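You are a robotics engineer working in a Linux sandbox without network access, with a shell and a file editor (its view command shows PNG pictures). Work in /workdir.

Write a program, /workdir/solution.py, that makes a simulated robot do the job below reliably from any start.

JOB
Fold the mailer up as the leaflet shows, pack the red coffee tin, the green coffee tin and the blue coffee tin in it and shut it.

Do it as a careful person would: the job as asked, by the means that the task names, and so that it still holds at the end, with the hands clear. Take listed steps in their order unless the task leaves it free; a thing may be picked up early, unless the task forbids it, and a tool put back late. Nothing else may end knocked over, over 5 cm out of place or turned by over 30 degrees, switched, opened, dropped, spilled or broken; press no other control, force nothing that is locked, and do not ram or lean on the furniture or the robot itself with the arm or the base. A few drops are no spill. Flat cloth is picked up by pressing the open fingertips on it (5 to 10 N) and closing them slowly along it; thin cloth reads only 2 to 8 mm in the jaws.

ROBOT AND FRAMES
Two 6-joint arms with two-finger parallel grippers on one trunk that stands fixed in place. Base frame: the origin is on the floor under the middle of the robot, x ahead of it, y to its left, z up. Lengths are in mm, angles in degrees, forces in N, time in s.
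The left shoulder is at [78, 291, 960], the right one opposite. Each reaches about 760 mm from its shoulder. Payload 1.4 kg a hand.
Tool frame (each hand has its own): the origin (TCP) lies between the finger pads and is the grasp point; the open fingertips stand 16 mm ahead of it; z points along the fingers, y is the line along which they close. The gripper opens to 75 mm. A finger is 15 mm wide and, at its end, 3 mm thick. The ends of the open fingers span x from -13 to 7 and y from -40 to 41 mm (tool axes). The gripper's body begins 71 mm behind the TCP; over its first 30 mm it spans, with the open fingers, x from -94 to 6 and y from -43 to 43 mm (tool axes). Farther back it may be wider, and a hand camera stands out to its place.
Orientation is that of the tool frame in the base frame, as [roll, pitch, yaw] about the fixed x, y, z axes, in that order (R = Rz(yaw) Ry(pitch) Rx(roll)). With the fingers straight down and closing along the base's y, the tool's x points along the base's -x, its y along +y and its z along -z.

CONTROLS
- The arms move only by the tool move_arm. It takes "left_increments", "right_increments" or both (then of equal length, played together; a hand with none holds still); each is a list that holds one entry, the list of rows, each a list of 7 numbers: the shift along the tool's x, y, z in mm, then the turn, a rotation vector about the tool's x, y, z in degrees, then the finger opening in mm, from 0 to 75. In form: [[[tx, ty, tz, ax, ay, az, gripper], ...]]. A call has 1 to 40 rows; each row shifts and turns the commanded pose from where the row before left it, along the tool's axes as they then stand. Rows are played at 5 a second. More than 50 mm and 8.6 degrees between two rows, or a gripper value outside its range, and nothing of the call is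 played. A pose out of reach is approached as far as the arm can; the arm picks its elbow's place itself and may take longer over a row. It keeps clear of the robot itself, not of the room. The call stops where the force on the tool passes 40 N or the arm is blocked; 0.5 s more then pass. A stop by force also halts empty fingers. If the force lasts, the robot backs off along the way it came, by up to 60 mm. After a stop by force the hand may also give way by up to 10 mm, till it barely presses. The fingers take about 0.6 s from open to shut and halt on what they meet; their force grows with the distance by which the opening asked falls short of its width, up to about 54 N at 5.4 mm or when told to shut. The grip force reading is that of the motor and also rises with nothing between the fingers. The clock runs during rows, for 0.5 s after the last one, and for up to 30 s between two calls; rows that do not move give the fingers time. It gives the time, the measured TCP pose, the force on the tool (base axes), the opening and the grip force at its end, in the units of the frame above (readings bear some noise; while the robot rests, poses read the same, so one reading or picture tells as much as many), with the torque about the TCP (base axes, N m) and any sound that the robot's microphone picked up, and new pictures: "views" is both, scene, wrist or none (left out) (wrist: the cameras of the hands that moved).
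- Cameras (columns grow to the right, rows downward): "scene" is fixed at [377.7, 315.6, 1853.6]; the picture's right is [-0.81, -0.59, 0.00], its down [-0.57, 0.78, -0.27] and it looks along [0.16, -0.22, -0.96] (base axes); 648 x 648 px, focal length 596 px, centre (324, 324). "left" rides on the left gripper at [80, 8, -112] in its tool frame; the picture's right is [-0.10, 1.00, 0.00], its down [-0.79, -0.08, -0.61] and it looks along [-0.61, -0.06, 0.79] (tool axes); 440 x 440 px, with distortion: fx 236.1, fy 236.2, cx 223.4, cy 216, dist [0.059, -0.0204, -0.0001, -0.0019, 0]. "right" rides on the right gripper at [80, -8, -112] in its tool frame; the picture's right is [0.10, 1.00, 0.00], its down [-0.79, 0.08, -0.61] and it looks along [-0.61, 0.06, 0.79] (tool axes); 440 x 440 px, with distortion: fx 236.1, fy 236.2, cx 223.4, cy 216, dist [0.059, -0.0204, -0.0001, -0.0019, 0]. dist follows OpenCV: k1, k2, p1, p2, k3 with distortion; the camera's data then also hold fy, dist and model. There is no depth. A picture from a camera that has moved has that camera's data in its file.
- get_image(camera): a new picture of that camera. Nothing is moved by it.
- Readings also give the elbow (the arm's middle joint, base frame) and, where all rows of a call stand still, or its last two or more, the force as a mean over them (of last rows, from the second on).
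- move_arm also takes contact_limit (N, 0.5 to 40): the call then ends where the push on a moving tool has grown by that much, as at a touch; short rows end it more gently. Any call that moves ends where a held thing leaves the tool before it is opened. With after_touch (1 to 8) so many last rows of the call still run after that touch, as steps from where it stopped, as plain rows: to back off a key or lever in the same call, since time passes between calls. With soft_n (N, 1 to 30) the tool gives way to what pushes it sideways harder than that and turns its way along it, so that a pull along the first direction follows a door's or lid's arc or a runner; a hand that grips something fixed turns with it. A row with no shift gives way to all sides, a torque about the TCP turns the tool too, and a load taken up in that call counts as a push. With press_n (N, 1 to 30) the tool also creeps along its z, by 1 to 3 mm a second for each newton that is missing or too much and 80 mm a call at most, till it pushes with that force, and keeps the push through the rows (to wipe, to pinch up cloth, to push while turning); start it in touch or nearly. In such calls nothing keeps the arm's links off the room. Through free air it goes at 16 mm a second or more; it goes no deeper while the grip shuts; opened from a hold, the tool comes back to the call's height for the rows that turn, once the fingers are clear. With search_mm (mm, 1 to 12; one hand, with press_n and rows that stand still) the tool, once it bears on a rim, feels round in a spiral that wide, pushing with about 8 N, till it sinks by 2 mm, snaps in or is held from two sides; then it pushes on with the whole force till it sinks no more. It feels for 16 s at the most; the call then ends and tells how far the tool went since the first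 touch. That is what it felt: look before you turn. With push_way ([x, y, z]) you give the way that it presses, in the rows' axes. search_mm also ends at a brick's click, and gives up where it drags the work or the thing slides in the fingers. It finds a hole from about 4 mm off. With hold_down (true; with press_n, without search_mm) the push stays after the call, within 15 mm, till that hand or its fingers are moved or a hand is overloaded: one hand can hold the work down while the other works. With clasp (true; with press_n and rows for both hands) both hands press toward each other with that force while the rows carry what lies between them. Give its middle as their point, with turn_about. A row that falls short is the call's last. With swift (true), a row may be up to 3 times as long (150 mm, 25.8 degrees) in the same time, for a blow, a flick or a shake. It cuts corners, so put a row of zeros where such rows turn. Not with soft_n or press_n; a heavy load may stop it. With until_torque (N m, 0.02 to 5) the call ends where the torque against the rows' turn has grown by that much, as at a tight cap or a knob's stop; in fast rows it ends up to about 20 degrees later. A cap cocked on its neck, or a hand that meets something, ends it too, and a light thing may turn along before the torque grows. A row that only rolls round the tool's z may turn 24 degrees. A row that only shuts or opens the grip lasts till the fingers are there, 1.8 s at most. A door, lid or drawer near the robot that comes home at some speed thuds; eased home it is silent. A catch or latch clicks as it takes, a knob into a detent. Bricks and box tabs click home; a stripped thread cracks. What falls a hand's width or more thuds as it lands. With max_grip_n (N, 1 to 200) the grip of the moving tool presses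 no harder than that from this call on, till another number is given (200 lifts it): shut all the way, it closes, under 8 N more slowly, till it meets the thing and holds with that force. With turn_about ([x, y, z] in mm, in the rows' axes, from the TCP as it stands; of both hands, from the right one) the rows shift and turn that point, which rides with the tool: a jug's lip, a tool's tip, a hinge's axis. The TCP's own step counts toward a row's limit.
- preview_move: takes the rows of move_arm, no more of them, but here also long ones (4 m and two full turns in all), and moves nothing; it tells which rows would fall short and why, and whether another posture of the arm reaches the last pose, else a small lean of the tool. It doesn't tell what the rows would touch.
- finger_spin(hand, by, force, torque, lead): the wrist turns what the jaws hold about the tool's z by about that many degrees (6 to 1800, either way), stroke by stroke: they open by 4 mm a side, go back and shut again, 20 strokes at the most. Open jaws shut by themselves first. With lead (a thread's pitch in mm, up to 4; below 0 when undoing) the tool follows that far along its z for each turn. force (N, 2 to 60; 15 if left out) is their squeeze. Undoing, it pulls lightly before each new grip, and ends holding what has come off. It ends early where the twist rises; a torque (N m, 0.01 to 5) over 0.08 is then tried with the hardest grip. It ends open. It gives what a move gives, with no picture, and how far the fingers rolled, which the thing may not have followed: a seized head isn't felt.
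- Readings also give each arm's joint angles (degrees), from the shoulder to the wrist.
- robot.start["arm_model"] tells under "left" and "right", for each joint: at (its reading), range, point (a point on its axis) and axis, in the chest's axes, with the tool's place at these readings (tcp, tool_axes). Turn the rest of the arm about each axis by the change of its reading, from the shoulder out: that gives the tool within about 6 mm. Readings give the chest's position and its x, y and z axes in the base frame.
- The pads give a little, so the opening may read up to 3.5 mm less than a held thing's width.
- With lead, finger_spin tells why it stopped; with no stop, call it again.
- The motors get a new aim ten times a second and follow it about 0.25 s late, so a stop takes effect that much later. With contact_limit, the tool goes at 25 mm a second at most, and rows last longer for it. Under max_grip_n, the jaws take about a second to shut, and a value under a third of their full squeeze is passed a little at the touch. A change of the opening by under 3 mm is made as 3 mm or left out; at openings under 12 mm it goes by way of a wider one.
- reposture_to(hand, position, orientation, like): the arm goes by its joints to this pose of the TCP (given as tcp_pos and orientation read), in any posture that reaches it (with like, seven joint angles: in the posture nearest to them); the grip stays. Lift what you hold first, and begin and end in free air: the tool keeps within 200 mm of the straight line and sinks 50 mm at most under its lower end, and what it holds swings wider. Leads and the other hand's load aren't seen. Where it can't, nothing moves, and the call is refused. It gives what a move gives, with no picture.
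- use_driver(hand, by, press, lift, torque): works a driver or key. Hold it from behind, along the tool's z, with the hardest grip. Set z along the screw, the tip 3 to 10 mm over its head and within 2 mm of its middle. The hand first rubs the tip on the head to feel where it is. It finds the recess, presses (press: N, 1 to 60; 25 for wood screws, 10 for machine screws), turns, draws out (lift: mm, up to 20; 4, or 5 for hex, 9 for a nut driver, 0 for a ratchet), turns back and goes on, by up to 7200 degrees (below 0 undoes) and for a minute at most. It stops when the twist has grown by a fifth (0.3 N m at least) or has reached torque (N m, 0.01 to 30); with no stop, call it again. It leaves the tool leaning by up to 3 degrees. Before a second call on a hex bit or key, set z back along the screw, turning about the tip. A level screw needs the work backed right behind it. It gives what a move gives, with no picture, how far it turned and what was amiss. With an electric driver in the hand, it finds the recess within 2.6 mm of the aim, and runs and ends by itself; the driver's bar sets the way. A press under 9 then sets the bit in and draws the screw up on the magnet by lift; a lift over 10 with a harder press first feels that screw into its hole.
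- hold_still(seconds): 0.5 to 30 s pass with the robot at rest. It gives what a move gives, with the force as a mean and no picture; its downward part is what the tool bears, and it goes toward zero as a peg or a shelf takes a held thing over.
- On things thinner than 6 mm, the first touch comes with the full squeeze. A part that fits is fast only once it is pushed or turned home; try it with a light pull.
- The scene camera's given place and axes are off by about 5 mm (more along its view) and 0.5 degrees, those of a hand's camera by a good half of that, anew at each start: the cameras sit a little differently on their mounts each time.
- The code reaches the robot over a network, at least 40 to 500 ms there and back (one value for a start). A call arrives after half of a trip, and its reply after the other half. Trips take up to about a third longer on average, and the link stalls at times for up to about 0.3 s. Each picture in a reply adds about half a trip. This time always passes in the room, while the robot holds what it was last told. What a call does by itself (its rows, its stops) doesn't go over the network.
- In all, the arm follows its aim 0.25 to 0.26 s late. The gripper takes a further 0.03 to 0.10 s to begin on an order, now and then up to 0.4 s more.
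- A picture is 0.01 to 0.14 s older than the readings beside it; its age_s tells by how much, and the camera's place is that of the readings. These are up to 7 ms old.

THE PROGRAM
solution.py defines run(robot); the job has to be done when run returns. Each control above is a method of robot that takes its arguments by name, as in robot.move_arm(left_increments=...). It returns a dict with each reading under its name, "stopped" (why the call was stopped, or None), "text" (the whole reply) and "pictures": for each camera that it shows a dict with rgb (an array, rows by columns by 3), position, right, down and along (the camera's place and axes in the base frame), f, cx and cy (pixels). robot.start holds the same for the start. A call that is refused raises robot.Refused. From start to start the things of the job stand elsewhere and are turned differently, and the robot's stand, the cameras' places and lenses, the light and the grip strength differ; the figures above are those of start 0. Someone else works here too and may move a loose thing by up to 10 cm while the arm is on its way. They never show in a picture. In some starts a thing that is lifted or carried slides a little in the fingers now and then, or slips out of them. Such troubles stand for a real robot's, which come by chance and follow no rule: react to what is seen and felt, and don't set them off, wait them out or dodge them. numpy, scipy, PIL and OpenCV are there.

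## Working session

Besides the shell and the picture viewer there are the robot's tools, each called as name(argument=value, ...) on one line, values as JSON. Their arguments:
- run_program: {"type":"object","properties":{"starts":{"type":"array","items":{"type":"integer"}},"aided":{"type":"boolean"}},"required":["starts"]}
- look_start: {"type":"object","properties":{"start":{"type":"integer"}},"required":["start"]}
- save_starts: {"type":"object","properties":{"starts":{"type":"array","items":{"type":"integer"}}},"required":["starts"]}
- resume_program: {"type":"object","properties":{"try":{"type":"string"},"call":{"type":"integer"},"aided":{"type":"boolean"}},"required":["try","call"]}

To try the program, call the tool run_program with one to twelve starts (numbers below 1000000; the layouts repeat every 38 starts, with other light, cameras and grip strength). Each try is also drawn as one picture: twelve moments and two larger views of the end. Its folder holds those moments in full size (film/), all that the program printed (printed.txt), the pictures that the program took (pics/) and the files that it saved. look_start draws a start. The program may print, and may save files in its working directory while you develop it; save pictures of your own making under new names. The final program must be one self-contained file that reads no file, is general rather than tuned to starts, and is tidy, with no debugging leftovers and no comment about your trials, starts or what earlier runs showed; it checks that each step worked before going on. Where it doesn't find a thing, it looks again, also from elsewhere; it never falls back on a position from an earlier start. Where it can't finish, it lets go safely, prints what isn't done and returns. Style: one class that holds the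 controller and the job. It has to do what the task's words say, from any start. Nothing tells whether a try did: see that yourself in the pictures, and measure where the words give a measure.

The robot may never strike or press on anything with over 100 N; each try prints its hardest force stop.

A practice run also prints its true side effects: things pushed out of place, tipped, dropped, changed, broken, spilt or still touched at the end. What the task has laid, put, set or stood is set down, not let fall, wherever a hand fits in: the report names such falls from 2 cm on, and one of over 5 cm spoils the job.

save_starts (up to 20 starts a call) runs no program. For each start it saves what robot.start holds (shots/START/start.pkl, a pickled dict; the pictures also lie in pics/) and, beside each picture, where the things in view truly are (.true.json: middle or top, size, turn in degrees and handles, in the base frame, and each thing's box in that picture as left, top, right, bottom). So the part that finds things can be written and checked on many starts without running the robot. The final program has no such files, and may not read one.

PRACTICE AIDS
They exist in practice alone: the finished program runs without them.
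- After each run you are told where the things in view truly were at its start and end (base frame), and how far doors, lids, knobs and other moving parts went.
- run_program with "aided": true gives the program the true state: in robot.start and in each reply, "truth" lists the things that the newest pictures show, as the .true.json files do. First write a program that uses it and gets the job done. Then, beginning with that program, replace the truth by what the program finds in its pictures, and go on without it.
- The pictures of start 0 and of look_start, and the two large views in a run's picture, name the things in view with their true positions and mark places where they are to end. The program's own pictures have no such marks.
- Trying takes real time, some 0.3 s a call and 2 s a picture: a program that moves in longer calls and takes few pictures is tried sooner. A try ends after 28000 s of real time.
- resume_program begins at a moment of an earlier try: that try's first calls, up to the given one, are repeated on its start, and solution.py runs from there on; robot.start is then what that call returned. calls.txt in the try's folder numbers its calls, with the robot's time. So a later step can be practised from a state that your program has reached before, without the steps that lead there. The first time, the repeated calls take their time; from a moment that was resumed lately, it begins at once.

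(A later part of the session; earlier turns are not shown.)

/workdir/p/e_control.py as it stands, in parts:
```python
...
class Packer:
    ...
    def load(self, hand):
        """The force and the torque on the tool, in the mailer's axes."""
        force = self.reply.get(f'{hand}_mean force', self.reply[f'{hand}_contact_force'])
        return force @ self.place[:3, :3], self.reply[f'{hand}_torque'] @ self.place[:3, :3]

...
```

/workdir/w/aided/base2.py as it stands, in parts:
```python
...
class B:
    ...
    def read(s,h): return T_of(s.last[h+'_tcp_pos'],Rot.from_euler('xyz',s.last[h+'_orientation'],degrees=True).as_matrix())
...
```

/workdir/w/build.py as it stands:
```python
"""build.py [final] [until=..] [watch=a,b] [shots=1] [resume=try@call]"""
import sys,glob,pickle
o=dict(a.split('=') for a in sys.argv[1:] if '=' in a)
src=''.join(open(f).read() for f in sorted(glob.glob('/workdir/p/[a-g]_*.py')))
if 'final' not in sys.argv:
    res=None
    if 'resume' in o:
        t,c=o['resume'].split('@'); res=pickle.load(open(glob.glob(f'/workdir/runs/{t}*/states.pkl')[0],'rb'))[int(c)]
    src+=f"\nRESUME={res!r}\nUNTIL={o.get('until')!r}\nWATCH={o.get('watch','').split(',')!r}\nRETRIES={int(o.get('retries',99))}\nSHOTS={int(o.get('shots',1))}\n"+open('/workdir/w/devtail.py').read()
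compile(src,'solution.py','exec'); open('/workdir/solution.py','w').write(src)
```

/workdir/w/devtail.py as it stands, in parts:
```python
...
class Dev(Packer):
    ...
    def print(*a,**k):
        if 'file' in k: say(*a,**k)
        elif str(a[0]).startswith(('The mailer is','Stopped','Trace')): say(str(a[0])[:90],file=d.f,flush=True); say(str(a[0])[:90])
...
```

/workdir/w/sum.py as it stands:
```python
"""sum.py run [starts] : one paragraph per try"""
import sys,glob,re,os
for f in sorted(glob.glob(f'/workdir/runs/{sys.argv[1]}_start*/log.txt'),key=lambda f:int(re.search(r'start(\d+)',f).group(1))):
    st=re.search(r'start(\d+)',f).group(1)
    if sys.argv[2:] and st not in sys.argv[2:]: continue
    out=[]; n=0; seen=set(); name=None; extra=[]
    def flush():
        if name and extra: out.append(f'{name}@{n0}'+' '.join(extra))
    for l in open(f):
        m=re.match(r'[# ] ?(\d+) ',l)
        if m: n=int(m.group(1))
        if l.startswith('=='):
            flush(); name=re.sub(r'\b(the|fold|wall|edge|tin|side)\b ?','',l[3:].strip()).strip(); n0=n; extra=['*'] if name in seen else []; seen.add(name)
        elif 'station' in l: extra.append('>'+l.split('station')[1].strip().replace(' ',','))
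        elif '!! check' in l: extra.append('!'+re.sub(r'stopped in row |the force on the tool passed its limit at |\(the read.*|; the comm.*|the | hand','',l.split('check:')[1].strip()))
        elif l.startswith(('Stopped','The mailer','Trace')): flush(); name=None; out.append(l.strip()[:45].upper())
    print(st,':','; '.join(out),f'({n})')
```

```bash
cd /workdir && cat > w/fin.py <<'E'
import sys,glob,re,pickle
import numpy as np
for run in sys.argv[1:]:
  for f in sorted(glob.glob(f'/workdir/runs/{run}_start*/log.txt'),key=lambda f:int(re.search(r'start(\d+)',f).group(1))):
    txt=open(f).read(); v={}
    for l in txt.split('\n'):
        if '|' in l:
            for k,a in re.findall(r'\b([A-Z]+)=(-?\d+)',l.split('|')[1]): v[k]=int(a)
    t=[l for l in txt.split('\n') if l.startswith('#   tins')][-1]
    tins=re.findall(r'\(array\(\[(.*?)\]\), (\d+)\)',t)
    odd={k:a for k,a in v.items() if abs(a-{'IW':99,'WT':80}.get(k[1:],90))>3}
    print(f.split('/')[-2],len(v),odd,tins)
E
python3 w/fin.py 065 064; python3 w/sum.py 065 | sed 's/>\[[-0-9,]*\]/>/g' | cut -c1-400
cat > w/ends.py <<'E'
import sys,glob,re,json,numpy as np
from PIL import Image,ImageDraw
fs=sorted(glob.glob(f'/workdir/runs/{sys.argv[1]}_start*'),key=lambda f:int(re.search(r'start(\d+)',f).group(1)))
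W=Image.new('RGB',(4*330,(len(fs)+3)//4*330))
for i,f in enumerate(fs):
    p=sorted(glob.glob(f+'/pics/*_scene.png'),key=lambda s:int(re.search(r'(\d+)_scene',s).group(1)))[-1]; c=json.load(open(p[:-4]+'.json'))
    d=np.array([395,45,790])-c['position']; z=d@np.array(c['along']); u=c['cx']+c['f']*(d@np.array(c['right']))/z; v=c['cy']+c['f']*(d@np.array(c['down']))/z; r=c['f']/z*185
    im=Image.open(p).convert('RGB').crop((int(u-r),int(v-r),int(u+r),int(v+r))).resize((330,330),Image.LANCZOS); ImageDraw.Draw(im).text((4,4),f.split('start')[-1],fill='yellow')
    W.paste(im,(i%4*330,i//4*330))
W.save('/workdir/w/m.png')
E
python3 w/ends.py 065
```

```text
065_start80 16 {} [('-58, -14, 21', '0'), ('61, -13, 21', '0'), ('1.1, 8.2, 21', '0')]
065_start86 16 {} [('-52, -14, 21', '0'), ('57, -12, 21', '0'), ('-0.8, 7.4, 21', '0')]
065_start87 16 {} [('-56, -17, 21', '0'), ('56, -15, 21', '0'), ('4.6, 6.2, 21', '0')]
065_start89 16 {} [('-56, -15, 21', '0'), ('53, -11, 21', '0'), ('-3.6, 7.0, 21', '0')]
065_start91 16 {} [('-56, -15, 21', '0'), ('56, -13, 21', '0'), ('-0.8, 3.4, 21', '0')]
065_start94 16 {'TF': 101} [('-55, -14, 21', '0'), ('61, -14, 21', '0'), ('-0.3, 8.7, 21', '0')]
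065_start96 16 {} [('-53, -16, 21', '0'), ('57, -15, 21', '0'), ('-2.0, 7.4, 21', '0')]
065_start99 16 {'TF': 101} [('-62, -15, 21', '0'), ('56, -17, 21', '0'), ('-6.8, -0.3, 21', '0')]
065_start100 16 {} [('-54, -14, 21', '0'), ('55, -15, 21', '0'), ('0.9, 7.0, 21', '0')]
065_start101 16 {} [('-58, -12, 21', '0'), ('61, -14, 21', '0'), ('3.1, 4.9, 21', '0')]
065_start105 16 {} [('-54, -17, 21', '0'), ('54, -13, 21', '0'), ('-4.5, 8.7, 21', '0')]
065_start107 16 {} [('-65, -23, 21', '0'), ('55, -11, 21', '0'), ('-6.7, -6.1, 21', '0')]
064_start39 16 {'TF': 101} [('-56, -22, 21', '0'), ('52, -15, 21', '0'), ('-9.7, 8.1, 21', '0')]
064_start41 16 {'LFE': 86} [('-55, -14, 21', '0'), ('61, -12, 21', '0'), ('-3.2, 9.5, 21', '0')]
064_start46 16 {} [('-61, -22, 21', '0'), ('54, -13, 21', '0'), ('-0.2, 2.6, 21', '0')]
064_start47 16 {} [('-59, -14, 21', '0'), ('55, -12, 21', '0'), ('0.2, 7.1, 21', '0')]
064_start50 16 {} [('-57, -13, 21', '0'), ('52, -13, 21', '0'), ('-5.4, 11, 21', '0')]
064_start54 16 {} [('-57, -15, 21', '0'), ('58, -13, 21', '0'), ('2.3, 7.5, 21', '0')]
064_start59 15 {'LWG': 3, 'L': -2, 'RWG': 0} [('194, 88, 28', '0'), ('218, -3.7, 28', '0'), ('241, -95, 28', '0')]
064_start60 16 {'TF': 101} [('-56, -17, 21', '0'), ('58, -15, 21', '0'), ('-4.8, 7.8, 21', '0')]
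064_start64 16 {} [('-57, -15, 21', '0'), ('50, -16, 21', '0'), ('-2.7, 9.2, 21', '0')]
064_start66 16 {} [('-56, -14, 21', '0'), ('62, -12, 21', '0'), ('0.9, 7.2, 21', '0')]
064_start68 16 {} [('-59, -16, 21', '0'), ('53, -15, 21', '0'), ('-3.2, 6.8, 21', '0')]
064_start74 16 {'TF': 101} [('-58, -15, 21', '0'), ('59, -11, 21', '0'), ('-1.9, 9.0, 21', '0')]
80 : lift right inner@38>; crease back@135>; square back@243>; left wing@396>; tuck flap@440!out of reach; tuck flap@447*; THE MAILER IS FOLDED, PACKED AND SHUT. (484)
86 : lift right inner@38>; raise back@119>; right back ear@188>; square back@254>; pack red@364>; THE MAILER IS FOLDED, PACKED AND SHUT. (484)
87 : lift right inner@38>; raise back@119>; crease back@151>; left front ear@256*; square back@270>; shut lid@475>; THE MAILER IS FOLDED, PACKED AND SHUT. (506)
89 : lift right inner@38>; raise front@153>; square back@243>; pack red@354>; THE MAILER IS FOLDED, PACKED AND SHUT. (474)
91 : lift right inner@38>; raise back@116>; left front ear@224>; lock right@272>; pack red@356>; THE MAILER IS FOLDED, PACKED AND SHUT. (476)
94 : lift right inner@38>; lift front@71>; raise front@165>; square back@256>; square back@278* >; shut lid@481>; THE MAILER IS FOLDED, PACKED AND SHUT. (512)
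96 : lift right inner@39>; crease back@134>; right back ear@183>; square back@249>; pack red@357>; THE MAILER IS FOLDED, PACKED AND SHUT. (478)
99 : raise back@97>; right back ear@164>; pack red@330>; pack green@366*; pack blue@392*; THE MAILER IS FOLDED, PACKED AND SHUT. (476)
100 : lift right inner@44>; raise front@152>; left front ear@228>; square back@252>; pack red@362>; pack blue@398!blue tin is not where it was; pack blue@405*; shut lid@468>; THE MAILER IS FOLDED, PACKED AND SHUT. (499)
101 : lift right inner@38>; lift front@68>; raise back@123>; square back@246>; square back@268*; pack red@375>; shut lid@474>; THE MAILER IS FOLDED, PACKED AND SHUT. (505)
105 : lift right inner@38>; crease back@130>; right back ear@178>; left front ear@230>; pack red@355!red tin is not where it was; pack red@361*; pack red@374*; left wing@414>; THE MAILER IS FOLDED, PACKED AND SHUT. (495)
107 : lift right inner@38>; crease back@129>; right back ear@179>; left front ear@231>; square back@255>; lock right@289>; lock left@337>; tuck flap@458>; THE MAILER IS FOLDED, PACKED AND SHUT. (505)
```

View /workdir/w/m.png

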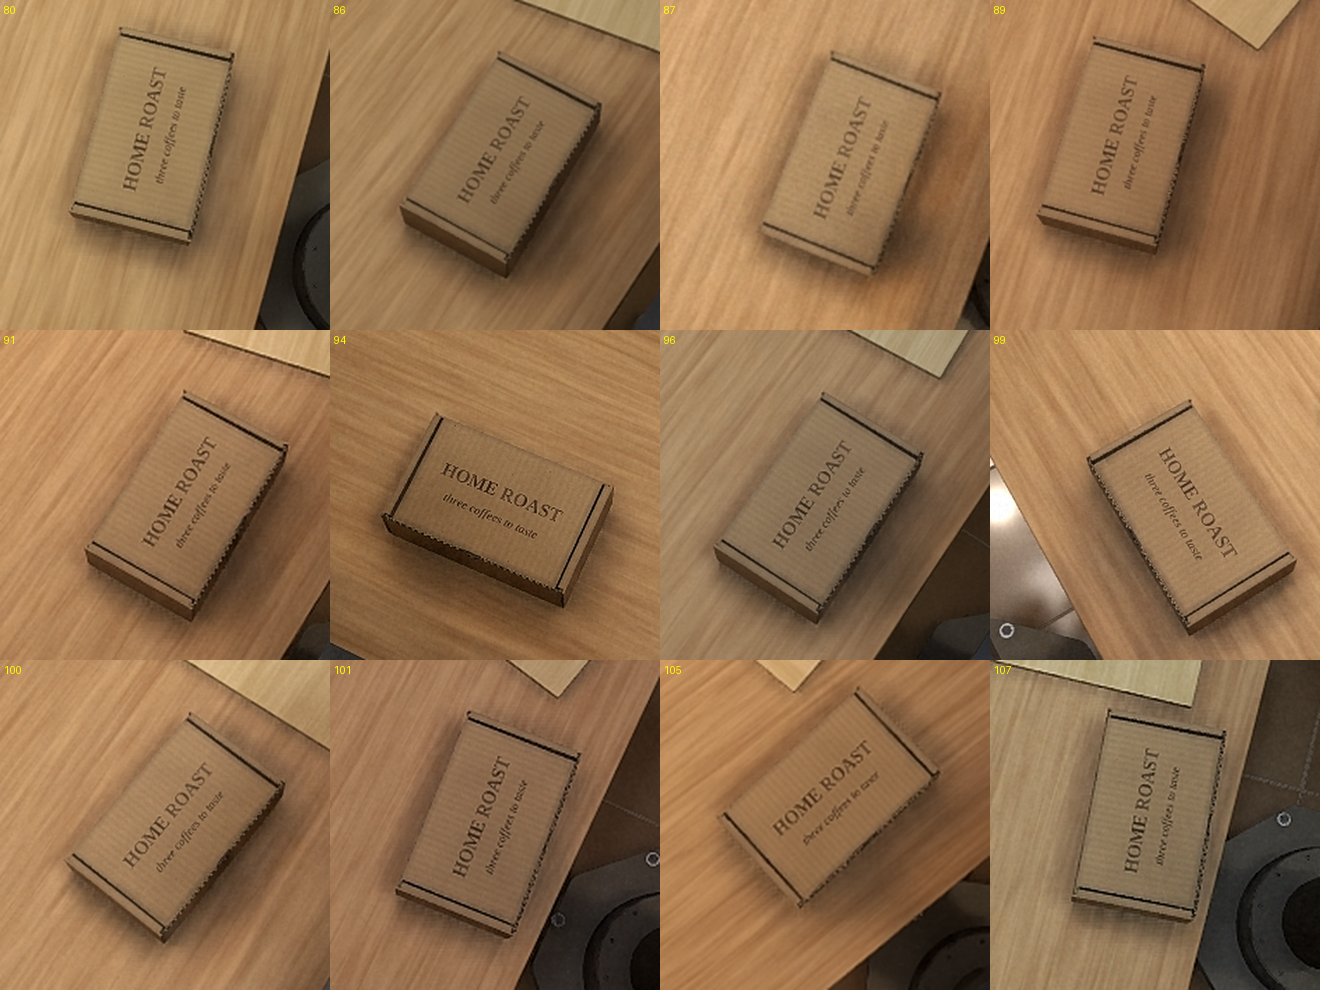

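```bash
cd /workdir && python3 w/build.py final && wc -l solution.py && awk 'length>120{print FILENAME": "FNR": "$0}' p/*.py
```

```text
2029 solution.py
p/b_vision.py: 209:             scores = [evidence(picture, camera, {**fold, name: a}, 3)[0] - ((a - expected[name]) / doubt[name]) ** 2 for a in angles]
p/c_things.py: 81:              [(1, -half, 10), (2, 10, half)][::int(front)] + [(3, front * half)] * bool(abs(dot(eye - middle, lid)) > half))
p/d_arms.py: 119:     motor = [wrist + out * length + 28 * (across * cos(ring) + np.cross(out, across) * sin(ring)) for length in (50, 78)]
p/d_arms.py: 121:     return np.concatenate(motor + [p + 42 * (across * cos(ring) + under * sin(ring)) for p in np.linspace(elbow, bend, 6)])
p/e_control.py: 223:         self.go({hand: [Way(A, grip) for A in self.route(hand, T, round(self.width(hand)) if grip is None else grip, wanted)]
p/e_control.py: 240:         postures = {hand: min((np.array([-SIDE[hand] * a, 5, 90, 80, 0, 0.]) for a in azimuths if a > 0 or hand == 'left'),
p/e_control.py: 244:                 self.travel({hand: inv(self.place) @ tool_at(hand, postures[hand]) for hand in hands}, None, max_grip_n=200)
p/f_look.py: 106:                        if norm(carry(view @ inv(mount), TIP) - carry(predicted(x, hand, q, mount) @ inv(mount), TIP)) < 4)
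p/g_steps.py: 44:         self.go({hand: [T, Way(T, 26), T, T, T @ shift(0, 0, -60), shift(SIDE[hand] * 70, 0, 10) @ T @ shift(0, 0, -90)]},
p/g_steps.py: 60:             cost = 14 * max(dig - .2, 0) + 3 * max(-dig - .4, 0) + abs(np.array([lean, turn, spin, spot[1]])) @ [.08, .03, .01, .03]
p/g_steps.py: 155:         self.go({hand: [Way(about(pivot, axis, a) @ T, 0, -23 * Z - 4 * out, inner) for a in (0, .7, 1.4, 2.2, 3.5, 5, roll)]},
p/g_steps.py: 396:         spots = [np.array([x, y, TABLE]) for x in np.arange(max(self.nearest, 310), 600, 30) for y in range(-380, 560, 30)]
p/g_steps.py: 503:             spot = hinge + np.interp(a, [75, 105], [32, 42]) * out(a) + 3 * out(a - 90) + [0, np.interp(a, [100, 160], [0, 6]), -4]
p/g_steps.py: 569:                  wedged(lid + 1, 50 if upright else min(self.fold['tuck'], 100), lid + 14, 14, 0, 22 if upright else 14))
```

```bash
cd /workdir && cp -r p w/p_bak13 && sed -n 1,520p solution.py
```

```text
"""Fold a roll-end mailer, pack three coffee tins in it and shut it.

Lengths are in mm and angles in degrees. The mailer's frame lies on the table under the
middle of its floor, with x to its right, y toward the lid and z up.
"""
import re
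from collections import Counter, namedtuple
from copy import copy
from functools import cache, partial

import cv2
import numpy as np
from numpy.linalg import inv, norm
from scipy import ndimage
from scipy.optimize import least_squares
from scipy.spatial.transform import Rotation

HANDS = ('left', 'right')
SIDE = {'left': -1, 'right': 1}
OTHER = {'left': 'right', 'right': 'left'}
X, Y, Z = np.eye(3)
TABLE = 740.0


# ---------------------------------------------------------------- poses

def sin(a):
    return np.sin(np.radians(a))


def cos(a):
    return np.cos(np.radians(a))


def unit(v):
    v = np.asarray(v, float)
    return v / np.maximum(norm(v, axis=-1, keepdims=True), 1e-9)


def dot(a, b):
    return (a * b).sum(-1)


def rot(axis, angle):
    return cv2.Rodrigues(unit(axis) * np.radians(angle))[0]


def axes(z, x):
    """The orientation with this z axis and an x axis as near to x as can be."""
    z = unit(z)
    x = unit(x - z * dot(x, z))
    return np.column_stack([x, np.cross(z, x), z])


def pose(p=(0, 0, 0), R=np.eye(3)):
    T = np.eye(4)
    T[:3, :3], T[:3, 3] = R, p
    return T


def shift(x, y, z):
    return pose([x, y, z])


def motion(six):
    """The pose of a shift and a rotation vector."""
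    return pose(six[:3], rot(six[3:], norm(six[3:])))


def twist(T):
    """The shift and the rotation vector of a pose."""
    return np.r_[T[:3, 3], Rotation.from_matrix(T[:3, :3]).as_rotvec(degrees=True)]


def about(p, axis, angle):
    R = rot(axis, angle)
    return pose(p - R @ p, R)


def carry(T, points):
    return np.asarray(points, float) @ T[:3, :3].T + T[:3, 3]


def on_table(x, y, yaw):
    return pose([x, y, TABLE], rot(Z, yaw))


def angle_of(y, x):
    return np.degrees(np.arctan2(y, x))


def place_of(T):
    return np.array([T[0, 3], T[1, 3], angle_of(T[1, 0], T[0, 0])])


def outside(polygon, points):
    """About how far points lie outside a convex polygon; below 0 inside it."""
    normals = unit(np.roll(polygon, -1, 0) - polygon)[:, ::-1] * [1, -1]
    normals *= np.sign(dot(polygon - polygon.mean(0), normals))[:, None]
    return (points @ normals.T - dot(polygon, normals)).max(-1)


# ---------------------------------------------------------------- the mailer

Panel = namedtuple('Panel', 'parent hinge out outline')
HALF_CARD = 1.5


def make_panels():
    """The blank: each panel with the one it hangs on, its crease and its flat outline."""
    panels = {}

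    def add(name, parent, hinge, out, outline):
        outline = np.array([[*p, HALF_CARD] for p in outline])
        if np.cross(outline[1] - outline[0], outline[2] - outline[1])[2] < 0:
            outline = outline[::-1]
        panels[name] = Panel(parent, np.array([*hinge, HALF_CARD]), np.array([*out, 0.]), outline)

    def band(half, a, b):
        return [(-half, a), (half, a), (half, b), (-half, b)]

    add('floor', None, (0, 0), (0, 0), band(108.3, -66.5, 66.5))
    add('front', 'floor', (0, -66.5), (0, -1), band(105, -128.7, -66.5))
    add('back', 'floor', (0, 66.5), (0, 1), band(105, 66.5, 129.5))
    add('lid', 'back', (0, 129.5), (0, 1), band(97.2, 129.5, 256.5))
    edge = [(92, 256.5), (92, 295), (86, 308), (73, 313.5)]
    add('tuck', 'lid', (0, 256.5), (0, 1), edge + [(-x, y) for x, y in edge[::-1]])
    for hand, s in SIDE.items():
        def add_side(name, parent, outline, f=1):
            add(f'{hand} {name}', parent, (s * outline[0][0], 0), (s, 0),
                [(s * x, f * y) for x, y in outline])

        ear = [(105, 69), (166, 69), (166, 112), (143, 124.5), (105, 127)]
        add_side('front ear', 'front', ear, -1)
        add_side('back ear', 'back', ear)
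        add_side('wall', 'floor', [(108.3, -66), (171.4, -66), (171.4, 66), (108.3, 66)])
        add_side('top', f'{hand} wall', [(171.4, -62.5), (178.2, -62.5), (178.2, 62.5), (171.4, 62.5)])
        add_side('inner', f'{hand} top', [(178.2, -62.5), (238, -60), (238, 60), (178.2, 62.5)])
        add_side('wing', 'lid', [(97.2, 130.5), (112, 137), (130, 153), (143, 172), (150, 188),
                                 (150, 232), (97.2, 251)])
    return panels


PANELS = make_panels()
NAMES = list(PANELS)


def panel_frames(fold):
    """Where each panel is taken by the angles of the creases."""
    frames = {'floor': np.eye(4)}
    for name, p in list(PANELS.items())[1:]:
        frames[name] = frames[p.parent]
        if fold.get(name):
            frames[name] = frames[name] @ about(p.hinge, [p.out[1], -p.out[0], 0], fold[name])
    return np.array(list(frames.values()))


def make_marks(step=10):
    """Points on the cut edges, creases and slots: place, way out, panel, panel beyond, is cut."""
    lines = []
    for name, p in PANELS.items():
        for a, b in zip(p.outline, np.roll(p.outline, -1, 0)):
            out = np.cross(unit(b - a), Z)
            joined = [k for k, c in PANELS.items() if name in (k, c.parent) and c.parent
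                      and abs(dot(c.out, out)) > .99 and abs(dot(a - c.hinge, c.out)) < .1]
            if not joined:
                lines.append((a, b, out, name, name, True))
            elif joined == [name]:
                lines.append((a, b, out, name, p.parent, False))
    for s in (-1, 1):
        for f in (-1, 1):
            a, b = np.array([[s * 101.3, f * y, HALF_CARD] for y in (24, 47)])
            lines.append((a, b, X, 'floor', 'floor', False))
    marks = [(a + (b - a) * (i + .5) / n, out, NAMES.index(own), NAMES.index(beyond), cut)
             for a, b, out, own, beyond, cut in lines if norm(b - a) > 14
             for n in [round(norm(b - a) / step)] for i in range(n)]
    return [np.array(column) for column in zip(*marks)]


MARK_AT, MARK_OUT, MARK_PANEL, MARK_BEYOND, MARK_CUT = make_marks()
OUTLINES = np.array([np.resize(p.outline, (8, 3)) for p in PANELS.values()])
OUTWARD = np.array([np.resize(np.cross(unit(np.roll(p.outline, -1, 0) - p.outline), Z), (8, 3))
                    for p in PANELS.values()])


def card_distance(fold, points):
    """The least distance between points and the mailer folded thus."""
    frames = panel_frames(fold)
    p = (points - frames[:, None, :3, 3]) @ frames[:, :3, :3]
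    beside = (p @ OUTWARD.transpose(0, 2, 1) - dot(OUTLINES, OUTWARD)[:, None]).max(2)
    return np.hypot(np.maximum(beside, 0), p[..., 2] - HALF_CARD).min() - HALF_CARD


def mark_points(frames, index=slice(None)):
    T = frames[MARK_PANEL[index]]
    return dot(T[:, :3, :3], MARK_AT[index, None]) + T[:, :3, 3]


# ---------------------------------------------------------------- seeing the mailer

STEP, RIM, LINE = range(3)   # any sharp change; flat card against wood; a thin dark line
Edges = namedtuple('Edges', 'index at lift along out kind')


def camera_pose(picture):
    u, _, v = np.linalg.svd(np.column_stack([picture['right'], picture['down'], picture['along']]))
    return pose(picture['position'], u @ v)


def project(picture, camera, points):
    c = (points - camera[:3, 3]) @ camera[:3, :3]
    x, y = (np.clip(c[..., i] / np.maximum(c[..., 2], 1), -1.5, 1.5) for i in (0, 1))
    if 'dist' in picture:
        k1, k2, p1, p2, k3 = picture['dist']
        r = np.minimum(x * x + y * y, 2)
        g = 1 + r * (k1 + r * (k2 + r * k3))
        x, y = x * g + 2 * p1 * x * y + p2 * (r + 2 * x * x), y * g + p1 * (r + 2 * y * y) + 2 * p2 * x * y
    return np.stack([picture['f'] * x + picture['cx'] - .5,
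                     picture.get('fy', picture['f']) * y + picture['cy'] - .5], -1)


def sample(image, pixels):
    q = pixels.reshape(len(pixels), -1, 2).astype(np.float32)
    return cv2.remap(image, q, None, cv2.INTER_LINEAR).reshape(*pixels.shape[:-1], -1)


def with_layers(picture):
    """Adds log brightness, log red over blue, and a mask of what is brown as wood and card are."""
    rgb = cv2.GaussianBlur(picture['rgb'].astype(np.float32), (0, 0), .6) + 4
    light, tint = np.log(rgb.sum(2)), np.log(rgb[..., 0] / rgb[..., 2])
    brown = (cv2.GaussianBlur(tint, (0, 0), 1.2) > .25) & (rgb.sum(2) > 90)
    brown = cv2.morphologyEx(brown.astype(np.uint8), cv2.MORPH_CLOSE, np.ones((7, 7), np.uint8))
    brown = cv2.erode(brown, np.ones((5, 5), np.uint8), borderValue=0)
    return dict(picture, layers=np.dstack([light, tint, brown.astype(np.float32)]))


def card_before(frames, eye, points):
    """How far before each point the eye's ray meets each panel; -inf where it misses."""
    R, origin = frames[:, :3, :3], frames[:, None, :3, 3]
    e, p = (eye - origin) @ R, (points - origin) @ R
    t = (HALF_CARD - e[..., 2]) / (p[..., 2] - e[..., 2] + 1e-9)
    hit = e + t[..., None] * (p - e)
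    inside = (hit @ OUTWARD.transpose(0, 2, 1) < dot(OUTLINES, OUTWARD)[:, None] + .5).all(2)
    return np.where(inside & (t > 0), (1 - t) * norm(points - eye, axis=1), -np.inf)


def visible_edges(fold, eye):
    """The marks that an eye sees of the mailer folded thus, and what each should look like."""
    frames = panel_frames(fold)
    at = mark_points(frames)
    out = dot(frames[MARK_PANEL, :3, :3], MARK_OUT[:, None])
    face, beyond = frames[MARK_PANEL, :3, 2], frames[MARK_BEYOND, :3, 2]
    along, sight = np.cross(face, out), unit(eye - at)
    seen = (card_before(frames, eye, at).max(0) < 2) & (abs(dot(along, sight)) < .85)
    past = card_before(frames, eye, at + 4 * out)
    slit = MARK_CUT & (abs(past) < 1).any(0)
    rim = MARK_CUT & np.isinf(past).all(0) & (face[:, 2] > .995) & (at[:, 2] < 15)
    crease = ~MARK_CUT & (dot(face, beyond) > cos(30))
    face, beyond = (n * np.sign(dot(n, sight))[:, None] for n in (face, beyond))
    lift = HALF_CARD * (face + beyond) / np.maximum(1 + dot(face, beyond), 1)[:, None]
    lift[MARK_CUT & ~rim & ~slit & (dot(out, sight) > 0)] = 0
    lift[slit] += HALF_CARD * out[slit]
    for hand in HANDS:
        for name, way in (('top', 1), ('inner', -1)):   # these two creases show as one band
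            twin = crease & (MARK_PANEL == NAMES.index(f'{hand} {name}'))
            lift[twin] -= 3.4 * way * out[twin]
    kind = np.select([slit | crease, rim], [LINE, RIM], STEP)
    return Edges(np.nonzero(seen)[0], *(a[seen] for a in (at, lift, along, out, kind)))


def edge_answers(picture, camera, edges, reach):
    """How well each mark is matched at offsets across it (NaN where it is covered).

    Also gives the offsets, the marks' pixels, and the pixels per mm across them.
    """
    at = edges.at + edges.lift
    pixel = project(picture, camera, at)
    along = project(picture, camera, at + edges.along) - pixel
    across = unit(along[:, ::-1] * [1, -1])
    across *= np.where(dot(project(picture, camera, at + edges.out) - pixel, across) < 0, -1, 1)[:, None]
    across *= picture['f'] / np.maximum((at - camera[:3, 3]) @ camera[:3, 2], 50)[:, None]
    offsets = np.arange(-reach - 8, reach + 8.1, .5)
    grid = (pixel[:, None, None] + across[:, None, None] * offsets[:, None, None]
            + along[:, None, None] * np.linspace(-4, 4, 7)[:, None])
    light, tint, brown = np.moveaxis(sample(picture['layers'], grid).mean(2), -1, 0)
    smooth = ndimage.gaussian_filter1d
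    rim = smooth(tint, 3, order=1) * 62
    step = np.sqrt(smooth((smooth(light, 2, order=1) * 30) ** 2 + (rim * .6) ** 2, 3))
    line = smooth(light, 4, order=2) * 420
    answer = np.choose(edges.kind[:, None], [step, rim, line])
    answer[ndimage.minimum_filter1d(brown, 17) < .99] = np.nan
    return answer[:, 16:-16], offsets[16:-16], pixel, across


def evidence(picture, camera, fold, slack=1.5):
    """How much the picture speaks for the mailer folded thus, and how many marks it could show.

    Marks that fall on the same line in the picture share one vote.
    """
    edges = visible_edges(fold, camera[:3, 3])
    answer, _, pixel, across = edge_answers(picture, camera, edges, slack)
    votes, scale = 2 * np.clip(answer.max(1), 0, 1) - .6, norm(across, axis=1)[:, None]
    way = unit(across)
    off, on = (abs(v @ pixel.T - dot(v, pixel)[:, None]) / scale for v in (way, way[:, ::-1] * [1, -1]))
    i, j = np.nonzero((off < 10) & (on < 10))
    overlap = np.exp(-.5 * (off[i, j] / (2 + slack)) ** 2) * (1 - on[i, j] / 10) * dot(way[i], way[j]) ** 2
    return np.nansum(votes / np.bincount(i, overlap)), max(np.isfinite(votes).sum(), .7 * len(votes))


def search_place(picture, camera, fold, reach, turns, cell=2.):
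    """The shift and turn along the table that best lay the mailer's low edges on the picture."""
    eye, r = camera[:3, 3], int(reach / cell)
    middle = r + int(380 / cell)
    ticks = np.arange(-middle, middle + 1) * cell
    plane = np.stack(np.broadcast_arrays(ticks, ticks[:, None], 3.), -1)
    light, tint, brown = np.moveaxis(sample(picture['layers'], project(picture, camera, plane)), -1, 0)
    brown = ndimage.minimum_filter(brown, 5) > .99

    def slope(layer, *order):
        return ndimage.gaussian_filter(layer, 2.4 / cell, order=order) / cell ** sum(order)

    tx, ty, lx, ly = slope(tint, 0, 1), slope(tint, 1, 0), slope(light, 0, 1), slope(light, 1, 0)
    lxx, lxy, lyy = slope(light, 0, 2), slope(light, 1, 1), slope(light, 2, 0)
    maps = {}

    def answers(kind, sector):
        if (kind, sector) not in maps:
            c, s = cos(sector * 22.5), sin(sector * 22.5)
            rim = (c * tx + s * ty) * 45
            a = (np.hypot((c * lx + s * ly) * 22, rim * .6) if kind == STEP else
                 rim if kind == RIM else np.maximum((c * c * lxx + 2 * c * s * lxy + s * s * lyy) * 150, 0))
            a = np.where(brown, np.clip(a, -1, 1) - .25 * (kind != RIM), 0).astype(np.float32)
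            maps[kind, sector] = cv2.GaussianBlur(a, (0, 0), 1)
        return maps[kind, sector]

    def onto_plane(points):
        return (eye + (points - eye) * (eye[2] - 3) / (eye[2] - points[:, 2:]))[:, :2]

    edges = visible_edges(fold, eye)
    low = edges.at[:, 2] < 80
    best = (-np.inf,)
    for turn in turns:
        at, along, out = (a[low] @ rot(Z, turn).T for a in (edges.at + edges.lift, edges.along, edges.out))
        spot = onto_plane(at)
        across = (onto_plane(at + along) - spot)[:, ::-1] * [1, -1]
        across *= np.where(dot(across, out[:, :2]) < 0, -1, 1)[:, None]
        sectors = np.round(np.degrees(np.arctan2(across[:, 1], across[:, 0])) / 22.5).astype(int) % 16
        cells = np.clip(np.round(spot / cell).astype(int) + middle, r, 2 * middle - r)
        total = sum(answers(k, s)[j - r:j + r + 1, i - r:i + r + 1]
                    for k, s, (i, j) in zip(edges.kind[low], sectors, cells))
        j, i = np.unravel_index(total.argmax(), total.shape)
        best = max(best, (total[j, i], (i - r) * cell, (j - r) * cell, turn))
    return pose([best[1], best[2], 0], rot(Z, best[3]))


def fit_edges(picture, model, spread, start=None, reaches=(10, 7, 5, 3, 3)):
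    """Fits the numbers x of model(x) -> (camera, fold) to the picture; spread is their prior.

    Gives them with their covariance and the count of marks that agree.
    """
    x = np.zeros(len(spread)) if start is None else np.array(start, float)
    prior = np.diag(1. / np.square(spread))
    weight, agree = prior, 0
    for reach in reaches:
        camera, fold = model(x)
        edges = visible_edges(fold, camera[:3, 3])
        answer, offsets, pixel, across = edge_answers(picture, camera, edges, reach)
        answer = np.nan_to_num(answer)
        rows = np.arange(len(answer))
        peak = np.clip(((np.clip(answer, 0, 1.5) + .05 * answer) * np.exp(-.5 * (offsets / reach) ** 2)).argmax(1),
                       1, len(offsets) - 2)
        a, b, c = (answer[rows, peak + k] for k in (-1, 0, 1))
        found = offsets[peak] + .5 * np.clip(.5 * (a - c) / np.minimum(a - 2 * b + c, -1e-6), -2, 2)
        trust = np.clip(b, 0, 1) ** 2 * (b > .3) * (abs(found) < reach - .5)
        gap = found * norm(across, axis=1)

        def moved(dx):
            camera, fold = model(x + dx)
            points = mark_points(panel_frames(fold), edges.index) + edges.lift
            return dot(project(picture, camera, points) - pixel, unit(across))

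        J = np.array([moved(dx) / .01 for dx in np.eye(len(x)) * .01]).T
        dx, scale = np.zeros(len(x)), max(.7, reach / 4)
        for _ in range(8):
            w = trust / (1 + ((gap - J @ dx) / scale) ** 2)
            weight = J.T * w @ J + prior
            dx = np.linalg.solve(weight, J.T * w @ gap - prior @ x)
        x, agree = x + dx, int(((abs(gap - J @ dx) < 1) & (trust > 0)).sum())
    return x, inv(weight), agree


def fit_camera(picture, camera, spread):
    """The camera's true pose over the flat blank, from a near guess."""
    x, covariance, agree = fit_edges(picture, lambda x: (camera @ motion(x), {}), spread)
    return camera @ motion(x), covariance, agree


def search_creases(picture, camera, fold, doubt):
    """Tries each doubtful crease through its angles, from the floor outward."""
    fold, expected = dict(fold), fold
    for name in NAMES:
        if doubt.get(name, 0) > 4:
            span = 4 * doubt[name]
            step = 1.5 if name in ('back', 'lid') else 3
            angles = np.unique(np.clip(expected[name] + np.arange(-span, span + .1, step), -70, 140))
            scores = [evidence(picture, camera, {**fold, name: a}, 3)[0] - ((a - expected[name]) / doubt[name]) ** 2 for a in angles]
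            fold[name] = angles[np.argmax(scores)]
    return fold


def find_ear(picture, camera, fold, ear):
    """The contrast along the whole upper edge of an ear, and the angle near square at which it is greatest."""
    edge = np.array([(x, np.interp(x, [105, 143, 166], [127, 124.5, 112]), HALF_CARD) for x in range(112, 163, 4)])
    edge[:, :2] *= np.sign(PANELS[ear].outline[0, :2])
    patches = edge[:, None] + [(x, 0, z) for x in range(-2, 3) for z in range(-6, 7)]

    def contrast(angle):
        points = carry(panel_frames({**fold, ear: angle})[NAMES.index(ear)], patches)
        return np.percentile(np.ptp(sample(picture['layers'], project(picture, camera, points))[..., 0], axis=1), 10)

    return max((contrast(angle), angle) for angle in range(72, 101, 4))


def fit_mailer(picture, camera, place, fold, doubt, reach):
    """The mailer's place and creases, from a guess and the doubt about each crease.

    Also gives the share of the marks that agree, and the sum of their votes.
    """
    names = list(doubt)
    place = place @ search_place(picture, inv(place) @ camera, fold, reach, np.arange(-reach / 6, reach / 6 + 1, 2))

    def model(x):
        return (inv(place @ pose([x[0], x[1], 0], rot(Z, x[2]))) @ camera,
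                {**fold, **{k: fold[k] + a for k, a in zip(names, x[3:])}})

    spread = np.r_[10, 10, 3, [doubt[k] for k in names]]
    x = np.zeros(len(spread))
    for reaches in ((7, 5), (5, 4, 3, 3)):
        view, guess = model(x)
        guess = search_creases(picture, view, guess, doubt)
        x[3:] = [guess[k] - fold[k] for k in names]
        x, _, agree = fit_edges(picture, model, spread, x, reaches)
    view, found = model(x)
    score, shown = evidence(picture, view, found)
    return camera @ inv(view), found, agree / shown, score


# ---------------------------------------------------------------- seeing the other things

TIN_RADIUS, TIN_HEIGHT, BOARD_HEIGHT = 27.5, 37., 10.
COLOURS = ('red', 'green', 'blue')
WORKTOP = np.arange(180, 800, 1.5), np.arange(-560, 420, 1.5)   # where tins are looked for


def tin_distance(top, points):
    return np.hypot(np.maximum(norm(points[..., :2] - top[:2], axis=-1) - TIN_RADIUS, 0),
                    np.maximum(points[..., 2] - top[2], 0))


def top_view(picture, camera, xs, ys, z):
    """The log colours that the picture shows on a level plane; 0 outside it."""
    rgb = cv2.GaussianBlur(picture['rgb'].astype(np.float32), (0, 0), .7) + 4
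    plane = np.stack(np.broadcast_arrays(xs[:, None], ys, TABLE + z), -1)
    return sample(np.log(rgb), project(picture, camera, plane))


def paint_of(view):
    """How much each spot of a view looks like the red, the green and the blue paint."""
    r, g, b = np.moveaxis(view, -1, 0)
    signs = np.array([np.minimum((r - g) - 1.3 * (g - b) - .1, r - b), np.minimum(g - r, g - b) - .03, b - r - .2])
    return np.clip(8 * signs + .5, 0, 1) * (view.max(2) > 3)


def find_lids(picture, camera, xs, ys, z, count):
    """The likeliest tins with their lids at height z, each as (score, place, colour)."""
    cell = xs[1] - xs[0]
    ticks = np.arange(-int(36 / cell), int(36 / cell) + 1) * cell
    radius, bearing = np.hypot(ticks, ticks[:, None]), np.arctan2(ticks, ticks[:, None])
    top, foot = (top_view(picture, camera, xs, ys, level) for level in (z, z - TIN_HEIGHT))
    glare = np.log(np.median(picture['rgb'][..., 0]) + 4.)

    def painted(view):
        r, g, b = np.moveaxis(view, -1, 0)
        pale = np.maximum((r - g) - 1.3 * (g - b) - .1, np.minimum(b - glare, b - r + .3))
        return np.maximum(paint_of(view).max(0), np.clip(8 * pale + .5, 0, 1) * (view.max(2) > 3))

    def mean(layer, weights):
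        return cv2.filter2D(layer.astype(np.float32), -1, (weights / weights.sum()).astype(np.float32))

    dx, dy = (ndimage.gaussian_filter(top.min(2), 1.2 / cell, order=o) / cell for o in ((1, 0), (0, 1)))
    ring = np.exp(-.5 * ((radius - TIN_RADIUS + 2) / 2) ** 2)
    rim = [mean(np.minimum(10 * abs(dx * np.cos(a) + dy * np.sin(a)), 1), ring * (np.cos(bearing - a) > cos(15)))
           for a in np.arange(12) * np.pi / 6]
    rim = np.sort(rim, 0)[:10].mean(0)
    score = (.6 * mean(painted(top), radius < 23) + .2 * mean(painted(foot), radius < 23)
             - .7 * mean(painted(top), abs(radius - 33) < 2) + .6 * rim)
    grid, eye = np.stack(np.broadcast_arrays(xs[:, None], ys), -1), camera[:3, 3]
    lids = []
    for _ in range(count):
        near = norm(grid - grid.reshape(-1, 2)[score.argmax()], axis=-1)
        place = grid.reshape(-1, 2)[np.where(near < 5, rim + .5 * score, -9).argmax()]
        colour = np.median(top[near < 22], 0)
        lids.append((score.max(), place, colour - colour.mean()))
        for depth in (0, TIN_HEIGHT):
            shown = place + (eye[:2] - place) * depth / (eye[2] - TABLE - z + depth)
            score[norm(grid - shown, axis=-1) < (50 if depth == 0 else 25)] = -9
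    return lids


def rim_shine(picture, camera, top):
    """How plainly the bright rim of a level lid shows all round this point."""
    ring = np.array([(cos(a), sin(a), 0) for a in range(0, 360, 10)])[:, None] * np.arange(21, 32.1, .5)[:, None]
    pale = np.log(picture['rgb'].min(2) + np.float32(4))
    shine = []
    for dx, dy in np.ndindex(5, 5):
        v = sample(pale, project(picture, camera, top + ring + [dx - 2, dy - 2, 0]))[..., 0]
        ridge = ndimage.maximum_filter1d(v[:, 6:-6] - (v[:, :-12] + v[:, 12:]) / 2, 3)
        shine.append(np.percentile(ridge, 20, axis=0).max())
    return max(shine)
```

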